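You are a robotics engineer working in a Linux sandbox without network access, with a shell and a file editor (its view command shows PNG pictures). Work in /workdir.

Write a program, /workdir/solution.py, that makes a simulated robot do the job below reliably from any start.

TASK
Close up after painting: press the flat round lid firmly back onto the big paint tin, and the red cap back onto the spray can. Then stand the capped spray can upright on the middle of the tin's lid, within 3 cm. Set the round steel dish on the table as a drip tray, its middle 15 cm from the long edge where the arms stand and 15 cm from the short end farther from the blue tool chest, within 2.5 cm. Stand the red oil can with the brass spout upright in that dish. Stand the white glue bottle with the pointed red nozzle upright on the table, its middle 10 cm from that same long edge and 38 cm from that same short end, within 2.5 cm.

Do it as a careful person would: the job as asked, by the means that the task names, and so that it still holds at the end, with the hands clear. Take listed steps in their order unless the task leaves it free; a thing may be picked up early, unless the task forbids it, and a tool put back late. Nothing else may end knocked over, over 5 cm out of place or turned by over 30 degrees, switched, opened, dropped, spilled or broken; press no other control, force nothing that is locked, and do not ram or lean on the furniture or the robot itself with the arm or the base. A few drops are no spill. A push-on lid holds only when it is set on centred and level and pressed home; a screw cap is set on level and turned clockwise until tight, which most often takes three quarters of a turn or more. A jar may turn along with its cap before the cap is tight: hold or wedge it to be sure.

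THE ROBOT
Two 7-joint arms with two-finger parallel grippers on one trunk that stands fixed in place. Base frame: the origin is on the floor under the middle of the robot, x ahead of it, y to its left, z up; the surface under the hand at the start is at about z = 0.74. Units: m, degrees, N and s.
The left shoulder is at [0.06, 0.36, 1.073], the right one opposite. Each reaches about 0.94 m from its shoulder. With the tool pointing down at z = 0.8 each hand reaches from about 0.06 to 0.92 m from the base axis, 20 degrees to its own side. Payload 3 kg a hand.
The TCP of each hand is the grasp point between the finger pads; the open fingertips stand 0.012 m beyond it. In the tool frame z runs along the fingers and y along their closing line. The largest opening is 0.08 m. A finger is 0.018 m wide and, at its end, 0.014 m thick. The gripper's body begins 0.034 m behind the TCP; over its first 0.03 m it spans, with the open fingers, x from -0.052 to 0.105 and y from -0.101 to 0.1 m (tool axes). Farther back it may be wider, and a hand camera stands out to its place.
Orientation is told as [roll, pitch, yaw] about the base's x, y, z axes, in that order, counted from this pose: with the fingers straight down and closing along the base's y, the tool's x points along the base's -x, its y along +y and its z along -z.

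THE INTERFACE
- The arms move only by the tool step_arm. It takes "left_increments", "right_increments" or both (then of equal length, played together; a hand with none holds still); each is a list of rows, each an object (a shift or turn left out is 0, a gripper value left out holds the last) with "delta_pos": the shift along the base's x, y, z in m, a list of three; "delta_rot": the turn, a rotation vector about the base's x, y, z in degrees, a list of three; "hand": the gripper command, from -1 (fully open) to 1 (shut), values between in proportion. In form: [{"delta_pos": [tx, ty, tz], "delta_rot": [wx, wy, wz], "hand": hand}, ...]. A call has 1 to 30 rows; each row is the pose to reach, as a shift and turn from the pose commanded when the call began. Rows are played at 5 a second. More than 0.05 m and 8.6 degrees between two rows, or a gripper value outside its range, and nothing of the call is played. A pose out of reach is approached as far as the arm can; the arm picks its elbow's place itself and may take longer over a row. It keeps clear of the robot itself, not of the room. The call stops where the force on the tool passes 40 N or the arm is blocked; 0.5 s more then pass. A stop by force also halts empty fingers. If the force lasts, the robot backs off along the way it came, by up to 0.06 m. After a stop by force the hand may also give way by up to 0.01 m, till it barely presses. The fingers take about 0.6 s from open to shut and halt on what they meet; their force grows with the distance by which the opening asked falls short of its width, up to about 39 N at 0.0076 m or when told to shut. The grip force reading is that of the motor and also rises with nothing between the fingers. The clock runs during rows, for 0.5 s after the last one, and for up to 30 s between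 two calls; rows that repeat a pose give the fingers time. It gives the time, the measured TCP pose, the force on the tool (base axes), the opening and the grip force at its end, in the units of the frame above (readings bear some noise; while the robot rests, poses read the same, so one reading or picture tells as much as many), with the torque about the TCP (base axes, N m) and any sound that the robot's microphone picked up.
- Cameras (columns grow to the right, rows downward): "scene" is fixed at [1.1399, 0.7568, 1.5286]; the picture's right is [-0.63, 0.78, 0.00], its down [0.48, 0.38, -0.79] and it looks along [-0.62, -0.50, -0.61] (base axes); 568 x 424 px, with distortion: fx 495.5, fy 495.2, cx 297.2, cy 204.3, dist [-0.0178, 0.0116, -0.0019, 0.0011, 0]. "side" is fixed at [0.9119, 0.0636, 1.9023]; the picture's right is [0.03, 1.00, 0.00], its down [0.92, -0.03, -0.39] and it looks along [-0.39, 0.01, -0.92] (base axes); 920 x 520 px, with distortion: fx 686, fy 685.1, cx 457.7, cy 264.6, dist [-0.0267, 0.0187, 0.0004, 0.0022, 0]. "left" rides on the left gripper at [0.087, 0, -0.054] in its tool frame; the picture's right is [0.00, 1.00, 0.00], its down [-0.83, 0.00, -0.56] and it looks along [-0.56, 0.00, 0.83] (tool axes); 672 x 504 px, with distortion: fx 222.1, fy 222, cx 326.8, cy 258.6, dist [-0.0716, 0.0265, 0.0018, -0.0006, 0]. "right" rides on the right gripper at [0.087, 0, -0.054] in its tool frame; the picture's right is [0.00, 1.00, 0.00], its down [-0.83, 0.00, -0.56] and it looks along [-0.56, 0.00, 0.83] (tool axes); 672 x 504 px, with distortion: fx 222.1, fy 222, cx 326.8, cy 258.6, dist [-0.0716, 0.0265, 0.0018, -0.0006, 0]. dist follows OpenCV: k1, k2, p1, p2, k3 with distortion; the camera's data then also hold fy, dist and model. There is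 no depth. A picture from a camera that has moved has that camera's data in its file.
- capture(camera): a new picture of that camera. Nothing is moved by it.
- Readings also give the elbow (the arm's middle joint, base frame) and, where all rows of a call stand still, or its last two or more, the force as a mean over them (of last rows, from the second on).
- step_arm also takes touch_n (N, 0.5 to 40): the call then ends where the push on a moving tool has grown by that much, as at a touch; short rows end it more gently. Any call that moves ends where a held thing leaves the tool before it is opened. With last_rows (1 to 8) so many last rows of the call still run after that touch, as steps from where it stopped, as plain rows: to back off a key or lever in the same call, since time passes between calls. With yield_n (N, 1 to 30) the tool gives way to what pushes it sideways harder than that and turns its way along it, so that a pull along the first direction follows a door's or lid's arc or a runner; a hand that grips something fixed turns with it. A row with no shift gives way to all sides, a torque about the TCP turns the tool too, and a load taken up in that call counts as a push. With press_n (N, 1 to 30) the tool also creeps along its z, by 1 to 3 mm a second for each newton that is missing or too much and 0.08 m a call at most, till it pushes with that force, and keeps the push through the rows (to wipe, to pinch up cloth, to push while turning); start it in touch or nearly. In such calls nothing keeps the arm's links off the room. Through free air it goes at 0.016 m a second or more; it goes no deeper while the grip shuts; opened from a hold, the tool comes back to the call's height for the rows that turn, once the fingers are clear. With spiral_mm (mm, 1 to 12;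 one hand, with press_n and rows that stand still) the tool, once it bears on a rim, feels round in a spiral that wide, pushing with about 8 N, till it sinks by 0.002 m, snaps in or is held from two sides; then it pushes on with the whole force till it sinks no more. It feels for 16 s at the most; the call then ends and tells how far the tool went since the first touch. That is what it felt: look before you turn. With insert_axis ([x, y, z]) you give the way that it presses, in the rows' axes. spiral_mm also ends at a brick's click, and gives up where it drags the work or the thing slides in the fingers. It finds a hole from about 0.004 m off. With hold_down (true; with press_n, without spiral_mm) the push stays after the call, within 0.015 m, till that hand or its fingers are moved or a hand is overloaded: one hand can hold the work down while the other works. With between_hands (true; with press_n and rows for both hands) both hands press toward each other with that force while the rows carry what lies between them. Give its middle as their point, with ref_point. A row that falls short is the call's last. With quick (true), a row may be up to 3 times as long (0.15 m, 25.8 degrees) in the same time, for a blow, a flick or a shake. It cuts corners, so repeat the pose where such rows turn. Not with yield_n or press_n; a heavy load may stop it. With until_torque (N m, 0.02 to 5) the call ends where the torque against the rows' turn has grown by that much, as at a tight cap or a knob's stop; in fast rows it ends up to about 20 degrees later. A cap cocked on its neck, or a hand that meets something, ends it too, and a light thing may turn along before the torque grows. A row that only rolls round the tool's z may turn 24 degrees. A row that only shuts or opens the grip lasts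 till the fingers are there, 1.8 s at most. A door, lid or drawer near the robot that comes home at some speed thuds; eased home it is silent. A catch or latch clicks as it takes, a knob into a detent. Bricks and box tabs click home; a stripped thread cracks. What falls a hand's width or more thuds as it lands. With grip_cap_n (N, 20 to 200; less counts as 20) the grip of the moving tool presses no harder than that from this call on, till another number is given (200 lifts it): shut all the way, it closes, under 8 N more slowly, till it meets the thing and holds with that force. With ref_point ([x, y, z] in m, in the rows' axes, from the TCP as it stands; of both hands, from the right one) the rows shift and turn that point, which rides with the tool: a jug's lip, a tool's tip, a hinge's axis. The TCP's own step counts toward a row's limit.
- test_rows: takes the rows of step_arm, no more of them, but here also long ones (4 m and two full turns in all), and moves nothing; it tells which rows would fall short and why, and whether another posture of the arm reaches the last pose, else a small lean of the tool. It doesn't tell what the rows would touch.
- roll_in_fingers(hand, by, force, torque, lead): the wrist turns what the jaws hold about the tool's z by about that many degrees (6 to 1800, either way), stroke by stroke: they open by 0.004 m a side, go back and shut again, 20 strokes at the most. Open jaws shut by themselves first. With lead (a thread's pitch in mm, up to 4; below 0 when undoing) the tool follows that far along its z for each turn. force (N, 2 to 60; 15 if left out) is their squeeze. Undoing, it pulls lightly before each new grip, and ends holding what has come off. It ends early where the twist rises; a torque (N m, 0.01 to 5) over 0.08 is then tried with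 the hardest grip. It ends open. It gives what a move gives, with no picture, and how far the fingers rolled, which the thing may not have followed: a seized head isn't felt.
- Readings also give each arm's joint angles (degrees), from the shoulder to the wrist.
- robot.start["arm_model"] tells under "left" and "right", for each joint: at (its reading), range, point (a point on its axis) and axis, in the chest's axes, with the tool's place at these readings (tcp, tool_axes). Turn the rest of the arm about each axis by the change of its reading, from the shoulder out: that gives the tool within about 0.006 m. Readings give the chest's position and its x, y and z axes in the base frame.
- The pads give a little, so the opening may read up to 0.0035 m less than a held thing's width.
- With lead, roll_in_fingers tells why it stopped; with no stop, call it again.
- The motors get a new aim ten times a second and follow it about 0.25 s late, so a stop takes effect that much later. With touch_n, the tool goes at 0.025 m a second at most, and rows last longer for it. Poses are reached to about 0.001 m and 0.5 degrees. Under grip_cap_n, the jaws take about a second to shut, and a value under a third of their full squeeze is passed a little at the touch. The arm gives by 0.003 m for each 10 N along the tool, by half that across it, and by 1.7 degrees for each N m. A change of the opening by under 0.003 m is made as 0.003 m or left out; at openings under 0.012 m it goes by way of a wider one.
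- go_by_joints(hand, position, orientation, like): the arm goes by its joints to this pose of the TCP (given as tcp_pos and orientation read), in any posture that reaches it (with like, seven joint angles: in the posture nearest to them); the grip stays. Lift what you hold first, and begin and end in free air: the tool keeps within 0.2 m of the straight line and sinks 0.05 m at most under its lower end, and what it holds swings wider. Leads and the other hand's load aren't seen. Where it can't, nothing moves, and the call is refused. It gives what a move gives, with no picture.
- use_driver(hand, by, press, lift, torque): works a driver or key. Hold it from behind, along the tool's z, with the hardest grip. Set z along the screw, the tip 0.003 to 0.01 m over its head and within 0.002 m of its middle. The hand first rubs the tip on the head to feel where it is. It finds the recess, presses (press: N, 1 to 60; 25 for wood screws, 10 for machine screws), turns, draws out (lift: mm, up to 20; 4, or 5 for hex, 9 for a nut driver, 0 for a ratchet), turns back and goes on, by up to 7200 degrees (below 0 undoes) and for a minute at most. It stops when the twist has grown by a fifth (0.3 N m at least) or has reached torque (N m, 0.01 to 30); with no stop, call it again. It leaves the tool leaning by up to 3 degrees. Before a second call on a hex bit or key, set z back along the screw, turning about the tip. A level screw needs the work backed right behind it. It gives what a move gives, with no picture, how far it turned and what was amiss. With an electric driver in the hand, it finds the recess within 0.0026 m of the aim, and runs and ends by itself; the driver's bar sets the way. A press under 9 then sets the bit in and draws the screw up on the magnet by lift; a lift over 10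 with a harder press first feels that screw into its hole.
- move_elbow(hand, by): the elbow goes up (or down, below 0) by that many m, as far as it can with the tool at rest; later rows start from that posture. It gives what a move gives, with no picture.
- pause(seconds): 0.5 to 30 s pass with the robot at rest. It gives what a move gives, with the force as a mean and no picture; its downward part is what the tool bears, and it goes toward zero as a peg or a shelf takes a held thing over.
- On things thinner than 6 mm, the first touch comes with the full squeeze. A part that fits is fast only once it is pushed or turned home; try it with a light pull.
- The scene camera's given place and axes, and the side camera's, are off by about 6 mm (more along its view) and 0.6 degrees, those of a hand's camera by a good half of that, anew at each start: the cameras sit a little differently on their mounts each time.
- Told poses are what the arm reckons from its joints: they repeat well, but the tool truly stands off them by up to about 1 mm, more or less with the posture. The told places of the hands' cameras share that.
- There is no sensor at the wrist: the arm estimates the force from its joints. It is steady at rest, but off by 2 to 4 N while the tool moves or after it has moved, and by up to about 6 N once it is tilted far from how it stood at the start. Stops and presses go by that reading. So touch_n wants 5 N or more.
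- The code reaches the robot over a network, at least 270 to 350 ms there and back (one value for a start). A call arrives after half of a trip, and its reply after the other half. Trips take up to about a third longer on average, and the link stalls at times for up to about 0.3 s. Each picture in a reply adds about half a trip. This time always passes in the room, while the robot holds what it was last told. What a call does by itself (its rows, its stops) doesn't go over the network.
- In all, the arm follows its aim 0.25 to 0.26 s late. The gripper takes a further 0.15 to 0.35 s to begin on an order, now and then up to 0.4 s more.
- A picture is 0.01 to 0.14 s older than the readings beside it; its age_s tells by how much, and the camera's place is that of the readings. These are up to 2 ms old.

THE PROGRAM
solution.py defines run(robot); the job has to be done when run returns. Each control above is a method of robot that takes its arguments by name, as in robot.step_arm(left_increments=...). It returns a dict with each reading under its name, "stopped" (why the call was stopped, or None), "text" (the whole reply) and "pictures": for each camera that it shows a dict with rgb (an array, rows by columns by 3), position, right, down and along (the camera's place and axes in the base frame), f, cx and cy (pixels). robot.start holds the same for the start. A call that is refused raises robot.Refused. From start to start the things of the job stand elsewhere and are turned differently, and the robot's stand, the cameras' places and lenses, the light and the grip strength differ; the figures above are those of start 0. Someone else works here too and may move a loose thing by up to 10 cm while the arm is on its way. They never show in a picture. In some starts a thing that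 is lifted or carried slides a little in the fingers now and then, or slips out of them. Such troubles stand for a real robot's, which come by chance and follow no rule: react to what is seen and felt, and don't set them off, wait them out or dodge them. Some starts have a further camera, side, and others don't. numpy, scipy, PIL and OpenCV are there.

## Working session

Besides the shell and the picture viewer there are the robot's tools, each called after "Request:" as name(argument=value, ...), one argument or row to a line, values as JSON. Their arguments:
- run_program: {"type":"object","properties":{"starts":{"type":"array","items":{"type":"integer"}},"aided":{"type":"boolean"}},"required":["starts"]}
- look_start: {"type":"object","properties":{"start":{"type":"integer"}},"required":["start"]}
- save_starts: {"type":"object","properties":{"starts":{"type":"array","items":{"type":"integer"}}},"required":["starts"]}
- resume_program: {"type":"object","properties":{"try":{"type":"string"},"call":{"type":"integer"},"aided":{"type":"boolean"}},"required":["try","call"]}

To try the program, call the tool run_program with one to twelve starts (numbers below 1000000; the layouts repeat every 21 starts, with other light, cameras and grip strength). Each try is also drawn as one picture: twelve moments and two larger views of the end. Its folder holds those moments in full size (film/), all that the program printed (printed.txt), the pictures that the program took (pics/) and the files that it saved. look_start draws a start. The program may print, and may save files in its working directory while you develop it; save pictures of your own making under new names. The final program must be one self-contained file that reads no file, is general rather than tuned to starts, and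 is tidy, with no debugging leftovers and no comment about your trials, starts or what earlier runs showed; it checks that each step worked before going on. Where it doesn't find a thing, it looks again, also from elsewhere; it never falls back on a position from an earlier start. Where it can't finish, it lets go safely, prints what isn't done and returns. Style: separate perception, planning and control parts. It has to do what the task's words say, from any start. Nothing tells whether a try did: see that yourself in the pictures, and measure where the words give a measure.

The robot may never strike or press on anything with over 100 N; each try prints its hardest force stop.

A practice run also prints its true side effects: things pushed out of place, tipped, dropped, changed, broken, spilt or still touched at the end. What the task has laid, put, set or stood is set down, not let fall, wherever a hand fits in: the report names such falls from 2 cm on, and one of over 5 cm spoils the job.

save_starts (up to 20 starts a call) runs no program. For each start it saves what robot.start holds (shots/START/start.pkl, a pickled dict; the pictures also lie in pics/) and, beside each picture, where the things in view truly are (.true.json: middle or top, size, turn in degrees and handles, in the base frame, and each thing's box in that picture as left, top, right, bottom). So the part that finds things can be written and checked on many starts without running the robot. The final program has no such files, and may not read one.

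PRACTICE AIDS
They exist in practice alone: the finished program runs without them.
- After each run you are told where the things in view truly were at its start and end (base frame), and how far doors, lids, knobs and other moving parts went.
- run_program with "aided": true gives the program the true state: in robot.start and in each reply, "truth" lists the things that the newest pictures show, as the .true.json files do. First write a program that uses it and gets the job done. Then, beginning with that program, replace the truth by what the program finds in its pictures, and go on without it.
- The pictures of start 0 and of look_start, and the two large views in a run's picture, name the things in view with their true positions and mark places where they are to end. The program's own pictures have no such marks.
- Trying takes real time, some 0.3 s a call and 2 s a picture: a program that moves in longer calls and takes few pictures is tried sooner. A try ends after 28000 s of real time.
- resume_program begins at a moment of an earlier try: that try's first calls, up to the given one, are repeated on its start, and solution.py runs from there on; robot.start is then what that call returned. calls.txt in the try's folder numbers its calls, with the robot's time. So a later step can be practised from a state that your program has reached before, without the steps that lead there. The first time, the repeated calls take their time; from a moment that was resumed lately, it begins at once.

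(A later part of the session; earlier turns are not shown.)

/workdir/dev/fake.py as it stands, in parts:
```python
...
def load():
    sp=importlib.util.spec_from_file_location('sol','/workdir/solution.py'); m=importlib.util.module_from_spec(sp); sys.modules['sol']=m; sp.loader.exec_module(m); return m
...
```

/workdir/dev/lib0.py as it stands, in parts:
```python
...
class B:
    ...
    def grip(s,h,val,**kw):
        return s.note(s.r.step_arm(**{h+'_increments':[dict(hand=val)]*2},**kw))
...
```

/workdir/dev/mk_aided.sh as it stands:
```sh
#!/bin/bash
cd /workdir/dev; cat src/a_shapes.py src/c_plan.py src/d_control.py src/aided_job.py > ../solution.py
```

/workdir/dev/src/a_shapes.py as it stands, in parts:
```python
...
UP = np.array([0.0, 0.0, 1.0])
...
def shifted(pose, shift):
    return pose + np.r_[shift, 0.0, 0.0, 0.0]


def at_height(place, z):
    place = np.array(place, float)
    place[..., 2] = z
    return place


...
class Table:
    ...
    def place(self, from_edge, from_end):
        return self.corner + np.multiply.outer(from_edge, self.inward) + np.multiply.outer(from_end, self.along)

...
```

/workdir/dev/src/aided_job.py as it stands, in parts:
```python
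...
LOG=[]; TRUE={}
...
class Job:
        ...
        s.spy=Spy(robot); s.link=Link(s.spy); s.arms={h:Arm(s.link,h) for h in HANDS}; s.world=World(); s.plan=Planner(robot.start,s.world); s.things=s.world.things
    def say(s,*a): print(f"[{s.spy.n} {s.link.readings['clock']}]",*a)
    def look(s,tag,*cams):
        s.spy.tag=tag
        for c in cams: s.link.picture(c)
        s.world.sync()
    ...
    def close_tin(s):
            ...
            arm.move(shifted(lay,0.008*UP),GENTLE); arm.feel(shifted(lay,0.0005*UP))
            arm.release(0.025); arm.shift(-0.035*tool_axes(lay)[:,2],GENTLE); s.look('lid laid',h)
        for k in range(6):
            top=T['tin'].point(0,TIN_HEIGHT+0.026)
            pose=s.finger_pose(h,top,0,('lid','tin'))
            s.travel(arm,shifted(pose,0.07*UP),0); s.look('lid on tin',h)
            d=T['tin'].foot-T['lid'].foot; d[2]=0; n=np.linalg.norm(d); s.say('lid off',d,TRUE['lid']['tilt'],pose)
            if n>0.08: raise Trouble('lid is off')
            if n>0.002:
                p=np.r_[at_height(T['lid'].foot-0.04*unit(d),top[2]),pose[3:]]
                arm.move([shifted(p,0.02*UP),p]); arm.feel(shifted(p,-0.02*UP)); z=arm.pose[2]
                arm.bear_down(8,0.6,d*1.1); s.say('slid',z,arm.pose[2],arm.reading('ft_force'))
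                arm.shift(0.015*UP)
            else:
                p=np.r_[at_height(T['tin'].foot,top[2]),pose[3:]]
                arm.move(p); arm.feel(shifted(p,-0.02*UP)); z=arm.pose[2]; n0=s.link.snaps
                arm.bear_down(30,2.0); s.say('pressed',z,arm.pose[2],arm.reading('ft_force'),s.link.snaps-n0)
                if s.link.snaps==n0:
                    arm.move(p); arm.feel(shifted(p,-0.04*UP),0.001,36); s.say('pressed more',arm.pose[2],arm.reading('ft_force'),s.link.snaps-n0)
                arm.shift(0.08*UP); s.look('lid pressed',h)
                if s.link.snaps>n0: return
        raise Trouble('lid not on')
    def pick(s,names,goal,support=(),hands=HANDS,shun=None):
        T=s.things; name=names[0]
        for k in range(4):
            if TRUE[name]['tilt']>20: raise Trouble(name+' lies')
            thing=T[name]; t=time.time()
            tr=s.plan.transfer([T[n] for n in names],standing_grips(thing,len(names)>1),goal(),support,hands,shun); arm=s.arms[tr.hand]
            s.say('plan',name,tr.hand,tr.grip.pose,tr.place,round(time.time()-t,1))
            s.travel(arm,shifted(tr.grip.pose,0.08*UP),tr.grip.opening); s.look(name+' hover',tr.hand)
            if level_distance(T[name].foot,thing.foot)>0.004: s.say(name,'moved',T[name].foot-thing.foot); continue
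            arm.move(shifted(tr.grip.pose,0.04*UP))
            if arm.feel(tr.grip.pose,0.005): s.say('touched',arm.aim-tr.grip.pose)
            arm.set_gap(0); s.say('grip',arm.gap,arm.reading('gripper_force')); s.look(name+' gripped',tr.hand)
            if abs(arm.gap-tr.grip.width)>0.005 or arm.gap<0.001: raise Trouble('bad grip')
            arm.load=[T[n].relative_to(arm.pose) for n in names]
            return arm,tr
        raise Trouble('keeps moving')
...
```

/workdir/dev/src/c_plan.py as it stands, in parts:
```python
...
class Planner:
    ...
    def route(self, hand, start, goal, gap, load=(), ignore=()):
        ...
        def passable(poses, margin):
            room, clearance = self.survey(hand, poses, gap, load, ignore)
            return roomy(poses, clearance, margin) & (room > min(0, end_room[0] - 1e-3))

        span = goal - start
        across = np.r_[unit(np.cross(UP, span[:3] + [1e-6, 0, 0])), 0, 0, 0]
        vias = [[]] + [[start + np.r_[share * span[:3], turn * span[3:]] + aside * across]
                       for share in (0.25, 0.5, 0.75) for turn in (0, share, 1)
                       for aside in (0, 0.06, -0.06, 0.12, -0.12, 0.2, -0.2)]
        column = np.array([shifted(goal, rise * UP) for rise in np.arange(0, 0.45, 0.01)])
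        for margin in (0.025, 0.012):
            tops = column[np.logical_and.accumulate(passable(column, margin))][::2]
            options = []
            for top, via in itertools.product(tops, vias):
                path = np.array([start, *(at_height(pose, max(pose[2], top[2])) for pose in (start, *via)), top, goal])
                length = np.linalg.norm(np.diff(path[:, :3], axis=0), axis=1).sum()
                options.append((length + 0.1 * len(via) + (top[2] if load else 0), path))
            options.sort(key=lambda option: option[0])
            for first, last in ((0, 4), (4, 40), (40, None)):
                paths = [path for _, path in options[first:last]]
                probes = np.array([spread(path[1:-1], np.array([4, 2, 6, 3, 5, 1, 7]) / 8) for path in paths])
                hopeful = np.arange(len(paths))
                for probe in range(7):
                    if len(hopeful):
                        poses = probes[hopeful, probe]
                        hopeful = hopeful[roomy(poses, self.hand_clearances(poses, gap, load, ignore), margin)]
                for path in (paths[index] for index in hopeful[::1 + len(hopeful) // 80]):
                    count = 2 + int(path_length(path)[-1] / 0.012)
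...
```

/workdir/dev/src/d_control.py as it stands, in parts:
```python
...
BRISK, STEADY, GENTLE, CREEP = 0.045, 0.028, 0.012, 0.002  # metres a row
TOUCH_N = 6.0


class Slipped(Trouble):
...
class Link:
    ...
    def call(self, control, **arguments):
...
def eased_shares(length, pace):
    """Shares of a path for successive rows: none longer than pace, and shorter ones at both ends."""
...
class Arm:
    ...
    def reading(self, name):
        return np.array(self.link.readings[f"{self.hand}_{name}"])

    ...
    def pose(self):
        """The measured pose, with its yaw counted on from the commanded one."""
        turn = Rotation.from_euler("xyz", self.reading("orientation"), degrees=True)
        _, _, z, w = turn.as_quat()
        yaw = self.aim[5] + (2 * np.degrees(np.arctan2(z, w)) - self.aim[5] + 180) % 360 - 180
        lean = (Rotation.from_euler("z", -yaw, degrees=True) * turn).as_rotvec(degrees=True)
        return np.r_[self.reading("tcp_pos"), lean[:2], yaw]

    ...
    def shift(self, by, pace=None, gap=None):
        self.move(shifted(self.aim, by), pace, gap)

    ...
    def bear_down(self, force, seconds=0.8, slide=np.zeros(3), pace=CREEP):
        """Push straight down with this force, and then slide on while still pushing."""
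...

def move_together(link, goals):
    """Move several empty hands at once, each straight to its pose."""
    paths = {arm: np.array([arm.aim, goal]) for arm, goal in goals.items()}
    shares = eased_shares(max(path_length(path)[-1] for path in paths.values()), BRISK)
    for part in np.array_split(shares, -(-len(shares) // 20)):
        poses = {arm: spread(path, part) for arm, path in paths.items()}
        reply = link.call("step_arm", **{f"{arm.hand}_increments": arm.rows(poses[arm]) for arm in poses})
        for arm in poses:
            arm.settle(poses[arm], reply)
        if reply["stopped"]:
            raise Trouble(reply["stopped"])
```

View /workdir/runs/010_start1/film.png

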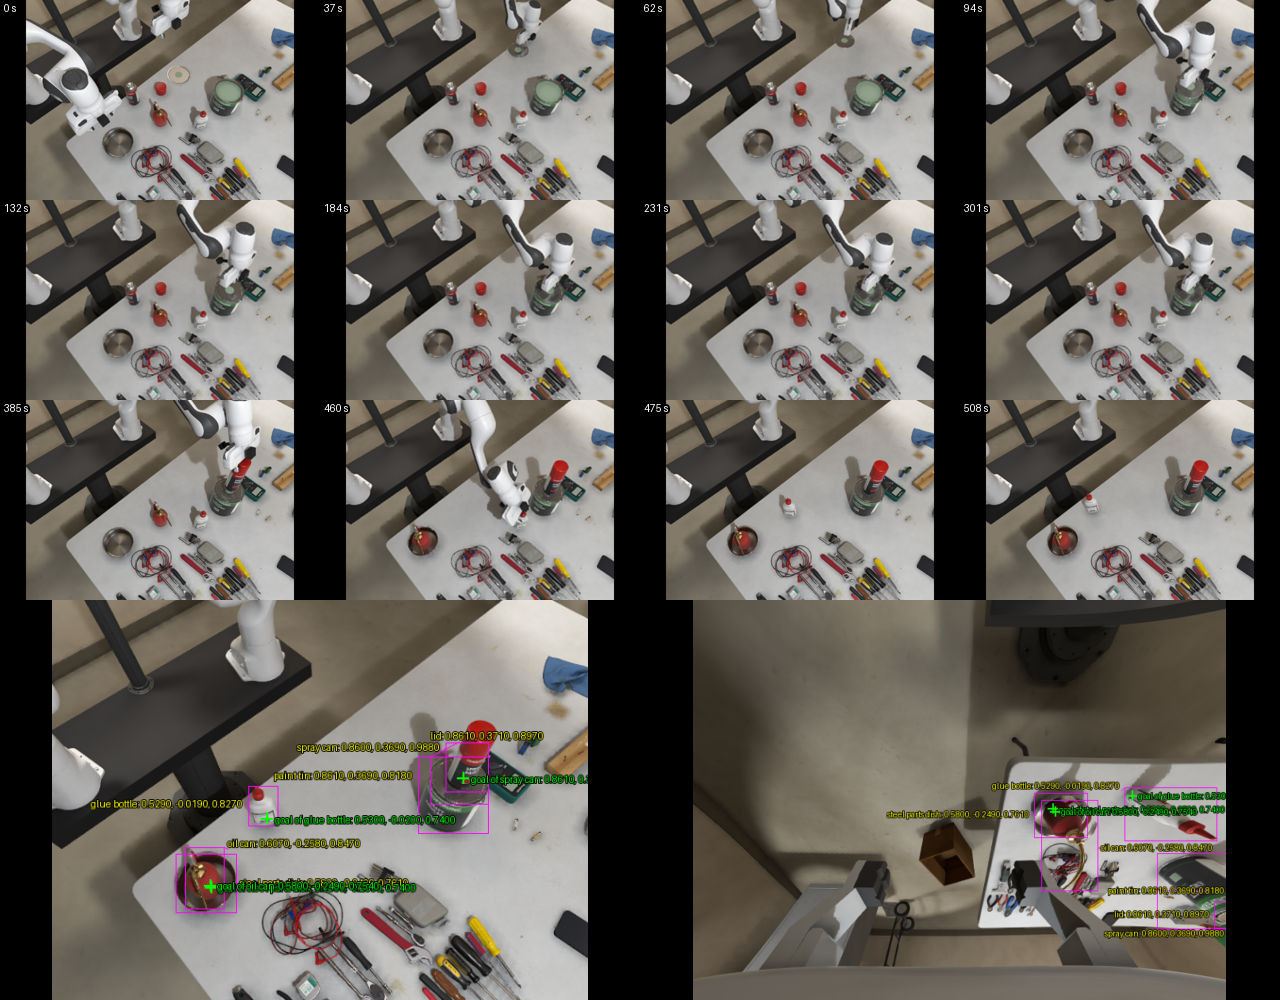

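```bash
cd /workdir/dev; cat > lg.py <<'EOF'
import pickle,sys,glob,numpy as np
def load_log(run):
    d=glob.glob(f'/workdir/runs/{run}')[0]
    return pickle.load(open(d+'/log.pkl','rb'))
if __name__=='__main__':
    L=load_log(sys.argv[1])['log']; a,b=int(sys.argv[2]),int(sys.argv[3]); h=sys.argv[4] if len(sys.argv)>4 else 'left'; nm=sys.argv[5] if len(sys.argv)>5 else 'lid'
    for e in L:
        if a<=e['n']<=b:
            r=e['rep']; kw={k:(len(v) if isinstance(v,list) and 'incr' in k else v) for k,v in e['kw'].items()}
            t=e['truth'].get(nm,{})
            print(e['n'],e['name'],kw,r.get('clock'),r.get(h+'_tcp_pos'),r.get(h+'_ft_force'),r.get(h+'_wrist_torque'),r.get(h+'_finger_gap'),r['stopped'],[l for l in r['text'].splitlines() if l.startswith('heard')],t.get('centre'),t.get('tilt'),'*' if nm in e['fresh'] else '')
EOF
python3 lg.py 010_start2 44 66; python3 lg.py 010_start3 58 64; python3 lg.py 010_start1 258 266 left glue; python3 - <<'EOF'
import sys; sys.path.insert(0,'/workdir/dev')
from lg import *
L=load_log('010_start1')['log']
print(L[260]['rep']['text'])
L=load_log('010_start2')['log']
print(L[60]['rep']['text'][:1500])
EOF
```

```text
44 capture {'camera': 'left'} None None None None None None [] [0.762, 0.43, 0.899] 6 *
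45 step_arm {'left_increments': 19} 81.6 [0.7752, 0.4089, 0.9932] [-1.4, -0.1, 2.2] [0.03, -0.21, 0.0] 0.0 None [] [0.762, 0.43, 0.899] 6 *
46 capture {'camera': 'left'} None None None None None None [] [0.762, 0.43, 0.899] 6 *
47 step_arm {'left_increments': 6} 84.1 [0.742, 0.465, 0.9227] [-1.5, 0.7, 1.4] [-0.09, -0.33, 0.04] 0.0 None [] [0.762, 0.43, 0.899] 6 *
48 step_arm {'left_increments': 11, 'touch_n': 6.0} 86.6 [0.7421, 0.4649, 0.9137] [0.0, 0.8, 1.9] [-0.04, -0.01, 0.06] 0.0 stopped in row 8 (left hand): the force on the tool changed by as much as was asked; the commanded pose now lies on the row's line, as far along as the tool got [] [0.762, 0.43, 0.899] 0 *
49 step_arm {'left_increments': 19, 'press_n': 8, 'insert_axis': [0, 0, -1]} 91.2 [0.7564, 0.4417, 0.9117] [-2.6, 3.1, 6.7] [-0.05, -0.2, 0.07] 0.0 None [] [0.777, 0.409, 0.897] 0 *
50 step_arm {'left_increments': 3} 92.6 [0.7562, 0.4409, 0.9236] [0.1, 1.2, -0.2] [-0.11, -0.01, -0.06] 0.0 None [] [0.777, 0.408, 0.897] 0 *
51 step_arm {'left_increments': 6} 94.8 [0.7747, 0.4073, 0.989] [-1.4, 2.9, 1.9] [-0.3, -0.22, 0.03] 0.0 None [] [0.777, 0.408, 0.897] 0 *
52 capture {'camera': 'left'} None None None None None None [] [0.777, 0.408, 0.897] 0 *
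53 step_arm {'left_increments': 6} 97.3 [0.8171, 0.4065, 0.9195] [-0.5, 0.4, 3.3] [0.03, -0.16, 0.11] 0.0 None [] [0.777, 0.408, 0.897] 0 *
54 step_arm {'left_increments': 11, 'touch_n': 6.0} 99.6 [0.8174, 0.4067, 0.9117] [-1.5, 0.0, 3.2] [0.03, -0.27, 0.0] 0.0 stopped in row 7 (left hand): the force on the tool changed by as much as was asked; the commanded pose now lies on the row's line, as far along as the tool got [] [0.777, 0.408, 0.897] 0 *
55 step_arm {'left_increments': 6, 'press_n': 8, 'insert_axis': [0, 0, -1]} 101.6 [0.8156, 0.407, 0.9117] [0.5, 0.1, 6.6] [0.07, -0.28, 0.03] 0.0 None [] [0.775, 0.408, 0.897] 0 *
56 step_arm {'left_increments': 3} 103.0 [0.8147, 0.4068, 0.9239] [-0.7, -1.3, -1.3] [0.21, -0.12, -0.2] 0.0 None [] [0.775, 0.408, 0.897] 0 *
57 step_arm {'left_increments': 6} 105.2 [0.7738, 0.4077, 0.9893] [-1.6, -0.7, 0.8] [0.16, -0.4, -0.1] 0.0 None [] [0.775, 0.408, 0.897] 0 *
58 capture {'camera': 'left'} None None None None None None [] [0.775, 0.408, 0.897] 0 *
59 step_arm {'left_increments': 5} 107.5 [0.7742, 0.4072, 0.919] [-2.6, 0.8, 2.3] [-0.03, -0.44, 0.05] 0.0 None [] [0.775, 0.408, 0.897] 0 *
60 step_arm {'left_increments': 11, 'touch_n': 6.0} 109.7 [0.774, 0.4074, 0.9115] [-0.8, 0.9, 4.1] [-0.01, -0.22, 0.08] 0.0 stopped in row 7 (left hand): the force on the tool changed by as much as was asked; the commanded pose now lies on the row's line, as far along as the tool got [] [0.775, 0.408, 0.897] 0 *
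61 step_arm {'left_increments': 10, 'press_n': 30, 'insert_axis': [0, 0, -1]} 112.5 [0.775, 0.4073, 0.9111] [-11.1, -1.3, 30.8] [0.07, -0.14, 0.1] 0.0 None [] [0.776, 0.408, 0.897] 0 *
62 step_arm {'left_increments': 2} 113.7 [0.7752, 0.4075, 0.9113] [-0.1, -0.5, 9.4] [-0.15, -0.33, 0.11] 0.0 None [] [0.776, 0.409, 0.897] 0 *
63 step_arm {'left_increments': 2} 115.0 [0.7736, 0.4088, 0.9168] [-0.9, 0.9, 0.5] [-0.11, -0.33, -0.18] 0.0 None [] [0.775, 0.409, 0.897] 0 *
64 step_arm {'left_increments': 18, 'touch_n': 36} 119.4 [0.7747, 0.4086, 0.9114] [-8.9, 1.0, 19.6] [-0.04, -0.28, 0.11] 0.0 None [] [0.776, 0.409, 0.897] 0 *
65 step_arm {'left_increments': 18, 'touch_n': 36} 120.9 [0.776, 0.4091, 0.9142] [-4.6, 0.3, 10.2] [0.04, -0.04, 0.0] 0.009 stopped in row 2 (left hand): the force on the tool passed its limit at 47 N (the readings are from after the stop); the commanded pose is now the measured one ['heard: snap'] [0.775, 0.408, 0.899] 0 *
66 step_arm {'left_increments': 6} 123.0 [0.7755, 0.4089, 0.9903] [-0.2, 0.5, 0.8] [-0.03, -0.13, -0.03] 0.0 None [] [0.775, 0.408, 0.899] 0 *
58 step_arm {'left_increments': 7} 110.1 [0.7555, 0.416, 0.9926] [-0.5, 1.0, -0.4] [-0.15, -0.28, -0.07] 0.0 None [] [0.755, 0.416, 0.897] 0 *
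59 capture {'camera': 'left'} None None None None None None [] [0.755, 0.416, 0.897] 0 *
60 step_arm {'left_increments': 5} 112.5 [0.7553, 0.4163, 0.9221] [-0.6, -0.6, 0.9] [-0.03, -0.3, 0.02] 0.0 None [] [0.755, 0.416, 0.897] 0 *
61 step_arm {'left_increments': 11, 'touch_n': 6.0} 115.4 [0.7555, 0.4158, 0.9107] [0.6, -0.4, 0.8] [-0.02, -0.14, -0.03] 0.0 stopped in row 10 (left hand): the force on the tool changed by as much as was asked; the commanded pose now lies on the row's line, as far along as the tool got [] [0.755, 0.416, 0.897] 0 *
62 step_arm {'left_increments': 10, 'press_n': 30, 'insert_axis': [0, 0, -1]} 118.3 [0.7555, 0.4157, 0.9128] [-13.0, -0.3, 31.7] [-0.1, 0.01, -0.06] 0.0 None ['heard: snap'] [0.755, 0.416, 0.899] 0 *
63 step_arm {'left_increments': 6} 120.4 [0.7553, 0.4162, 0.9752] [-1.8, 0.0, -0.9] [-0.05, -0.25, 0.0] 0.0 None [] [0.755, 0.416, 0.899] 0 *
64 step_arm {'left_increments': 3} 121.9 [0.7555, 0.4157, 0.9931] [-0.7, 2.8, -0.1] [-0.36, -0.25, -0.03] 0.0 None [] [0.755, 0.416, 0.899] 0 *
258 step_arm {'left_increments': 9, 'touch_n': 6.0} 459.8 [0.8529, 0.1786, 0.8797] [1.1, -0.7, 1.2] [0.11, 0.01, 0.56] 0.0699 None [] [0.853, 0.179, 0.827] 0 *
259 step_arm {'left_increments': 1} 461.4 [0.8529, 0.1784, 0.88] [1.1, -0.9, 1.3] [0.12, 0.01, 0.56] 0.029 None [] [0.853, 0.179, 0.828] 0 *
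260 capture {'camera': 'left'} None None None None None None [] [0.853, 0.179, 0.828] 0 *
261 step_arm {'left_increments': 20} 465.8 [0.573, 0.0054, 0.9496] [2.5, -0.1, 0.7] [0.1, 0.09, 0.18] 0.0 stopped in row 16 (left hand): the held thing left the tool; the commanded pose is now the measured one [] [0.616, 0.034, 0.828] 0 *
262 capture {'camera': 'left'} None None None None None None [] [0.616, 0.034, 0.827] 0 *
263 capture {'camera': 'scene'} None None None None None None [] [0.616, 0.034, 0.827] 0 *
264 capture {'camera': 'side'} None None None None None None [] [0.616, 0.034, 0.827] 0 *
265 step_arm {'left_increments': 1} 469.1 [0.5731, 0.0054, 0.9497] [2.1, 0.2, 0.9] [0.04, 0.09, 0.21] 0.0798 None [] [0.616, 0.034, 0.827] 0 *
266 step_arm {'left_increments': 23} 474.6 [0.3597, 0.6201, 1.12] [0.5, 0.5, 0.9] [0.05, -0.12, 0.01] 0.0798 None [] [0.616, 0.034, 0.827] 0 *
clock: 465.8
left_tcp_pos: [0.573, 0.0054, 0.9496]
left_orientation: [0.2, -38.2, -11.0]
left_ft_force: [2.5, -0.1, 0.7]
left_wrist_torque: [0.1, 0.09, 0.18]
left_finger_gap: 0.0
left_gripper_force: 29.4
left_joint angles: [38.3, 15.5, -7.5, 125.0, -72.7, 11.4, 89.6]
left_elbow: [0.195, 0.2668, 1.356]
right_tcp_pos: [0.3603, -0.56, 1.1206]
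right_orientation: [0.1, -0.2, -0.1]
right_ft_force: [-0.2, 0.4, 1.1]
right_wrist_torque: [-0.05, -0.18, -0.19]
right_finger_gap: 0.0499
right_gripper_force: 0.1
right_joint angles: [8.7, -44.3, -34.7, 144.0, -24.0, 75.9, -11.3]
right_elbow: [-0.1029, -0.4332, 1.3461]
left joints allow a turn about the tool's z of: [300.0, -30.0]
chest position: [0.0002, 0.0, 1.0732]
chest axes: [[1.0, 0.0, 0.0], [0.0, 1.0, 0.0], [0.0, 0.0, 1.0]]
stopped in row 16 (left hand): the held thing left the tool; the commanded pose is now the measured one
clock: 112.5
left_tcp_pos: [0.775, 0.4073, 0.9111]
left_orientation: [0.2, -0.4, -0.2]
left_ft_force: [-11.1, -1.3, 30.8]
left_mean force: [-9.64, -1.07, 26.42]
left_wrist_torque: [0.07, -0.14, 0.1]
left_finger_gap: 0.0
left_gripper_force: 18.0
left_joint angles: [-13.6, 40.1, 12.5, 84.8, -9.8, 55.8, 1.4]
left_elbow: [0.3221, 0.4049, 1.263]
right_tcp_pos: [0.3589, -0.5601, 1.1202]
right_orientation: [0.1, 0.1, -0.1]
right_ft_force: [0.3, -1.4, 1.0]
right_mean force: [0.42, -1.34, 1.04]
right_wrist_torque: [-0.11, 0.27, -0.04]
right_finger_gap: 0.0801
right_gripper_force: 0.1
right_joint angles: [16.4, -48.2, -39.8, 143.4, -29.1, 78.9, -6.5]
right_elbow: [-0.1109, -0.4652, 1.331]
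left joints allow a turn about the tool's z of: [230.0, -140.0]
chest position: [-0.001, -0.0005, 1.073]
chest axes: [[1.0, 0.0, 0.001], [0.0, 1.0, 0.0004], [-0.001, -0.0004, 1.0]]
```

```bash
cd /workdir/dev; python3 - <<'EOF'
p='src/c_plan.py'; s=open(p).read()
old=s[s.index('        column = np.array([shifted(goal'):s.index('            options.sort(key')]
new='''        rises = np.outer(np.arange(0, 0.45, 0.01), [0, 0, 1, 0, 0, 0])
        for margin in (0.025, 0.012):
            ceilings = [end[2] + rises[np.logical_and.accumulate(passable(end + rises, margin)), 2].max(initial=0)
                        for end in (start, goal)]
            options = []
            for z, via in itertools.product(min(start[2], goal[2]) + rises[::2, 2], vias):
                first, last = (at_height(end, np.clip(z, end[2], top)) for end, top in zip((start, goal), ceilings))
                path = np.array([start, first, *(at_height(pose, max(pose[2], z)) for pose in via), last, goal])
                length = np.linalg.norm(np.diff(path[:, :3], axis=0), axis=1).sum()
                if via or z < max(ceilings) + 0.02:
                    options.append((length + 0.1 * len(via) + (z if load else 0), path))
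'''
s=s.replace(old,new)
s=s.replace("for first, last in ((0, 4), (4, 40), (40, None)):","for batch in (options[:4], options[4:40], options[40:]):").replace("in options[first:last]]","in batch]")
open(p,'w').write(s)

p='src/d_control.py'; s=open(p).read()
old=s[s.index('def move_together'):]
new='''    def press_home(self, forces):
        """From a touch, push straight down with each force in turn until a snap is heard; then ease off."""
        snaps, rest, total = self.link.snaps, self.reading("ft_force") * (1 - UP), np.zeros(3)
        for force in forces:
            step = (self.reading("ft_force") - rest - force * UP) * ARM_GIVE
            rows = [{"delta_pos": (share * step).tolist()} for share in (*eased_shares(np.linalg.norm(step), CREEP), 1.0)]
            stopped = self.link.call("step_arm", **{f"{self.hand}_increments": rows})["stopped"]
            total = np.zeros(3) if stopped else total + step
            if stopped:
                self.aim = self.pose
            if stopped or self.link.snaps > snaps:
                break
        self.aim = shifted(self.aim, total)
        return self.link.snaps > snaps


'''+old
s=s.replace('\n\n'+old,'\n'+new)
s=s.replace('TOUCH_N = 6.0\n','TOUCH_N = 6.0\nARM_GIVE = np.array([0.0002, 0.0002, 0.0004])  # metres a newton\n')
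open(p,'w').write(s)

p='src/aided_job.py'; s=open(p).read()
s=s.replace("if n>0.002:","if n>0.0033:")
old=s[s.index("                arm.bear_down(30,2.0)"):s.index("                arm.shift(0.08*UP); s.look('lid pressed'")]
s=s.replace(old,"                arm.press_home((15,25,30,33,35,37)); s.say('pressed',z,arm.pose[2],arm.reading('ft_force'),s.link.snaps-n0)\n")
s=s.replace("s.say('plan',name,tr.hand,tr.grip.pose,tr.place,round(time.time()-t,1))","s.say('plan',name,tr.hand,tr.grip.pose[3:],tr.place[5])")
s=s.replace("""def say(s,*a): print(f"[{s.spy.n} {s.link.readings['clock']}]",*a)""","""def say(s,*a):
        print(f"[{s.spy.n} {s.link.readings['clock']}]",*a,file=OUT,flush=True)
        if any(w in str(a) for w in ('TROUBLE','moved')): print(s.spy.n,*a)""")
s=s.replace("LOG=[];","OUT=open('say.txt','w'); LOG=[];")
open(p,'w').write(s)
EOF
./mk_aided.sh; python3 fake.py 1 6 | grep -E '==|!!|time|SLOW'
```

```text
== start 1
   SLOW route 0.6 [  0.404   0.717   0.742 -90.      0.     56.   ] [[  0.404   0.717   0.922 -90.      0.     56.   ]
   SLOW route 0.5 [  0.55    0.18    0.768   0.      0.    -45.   ] [[  0.55    0.18    0.988   0.      0.    -45.   ]
   SLOW route 1.2 [  0.489   0.023   0.919   0.    -24.    -30.   ] [[  0.489   0.023   1.099   0.    -24.    -30.   ]
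   SLOW route 0.8 [  0.703   0.042   0.899   0.      0.    -16.   ] [[  0.703   0.042   0.979   0.      0.    -16.   ]
 time 6.5
== start 6
   SLOW route 0.7 [  0.354   0.657   0.742 -90.      0.     56.   ] [[  0.354   0.657   0.922 -90.      0.     56.   ]
   SLOW route 0.6 [  0.5     0.18    0.768   0.      0.    -75.   ] [[  0.5     0.18    0.988   0.      0.    -75.   ]
   SLOW route 1.2 [  0.459   0.072   0.913   0.      0.    -30.   ] [[  0.459   0.072   1.093   0.      0.    -30.   ]
   SLOW route 0.5 [  0.473  -0.054   0.899   0.      0.    -15.   ] [[  0.473  -0.054   0.979   0.      0.    -15.   ]
   SLOW route 0.7 [  0.893   0.276   0.88    0.    -38.      0.   ] [[  0.893   0.276   0.91    0.    -38.      0.   ]
 time 6.0
```

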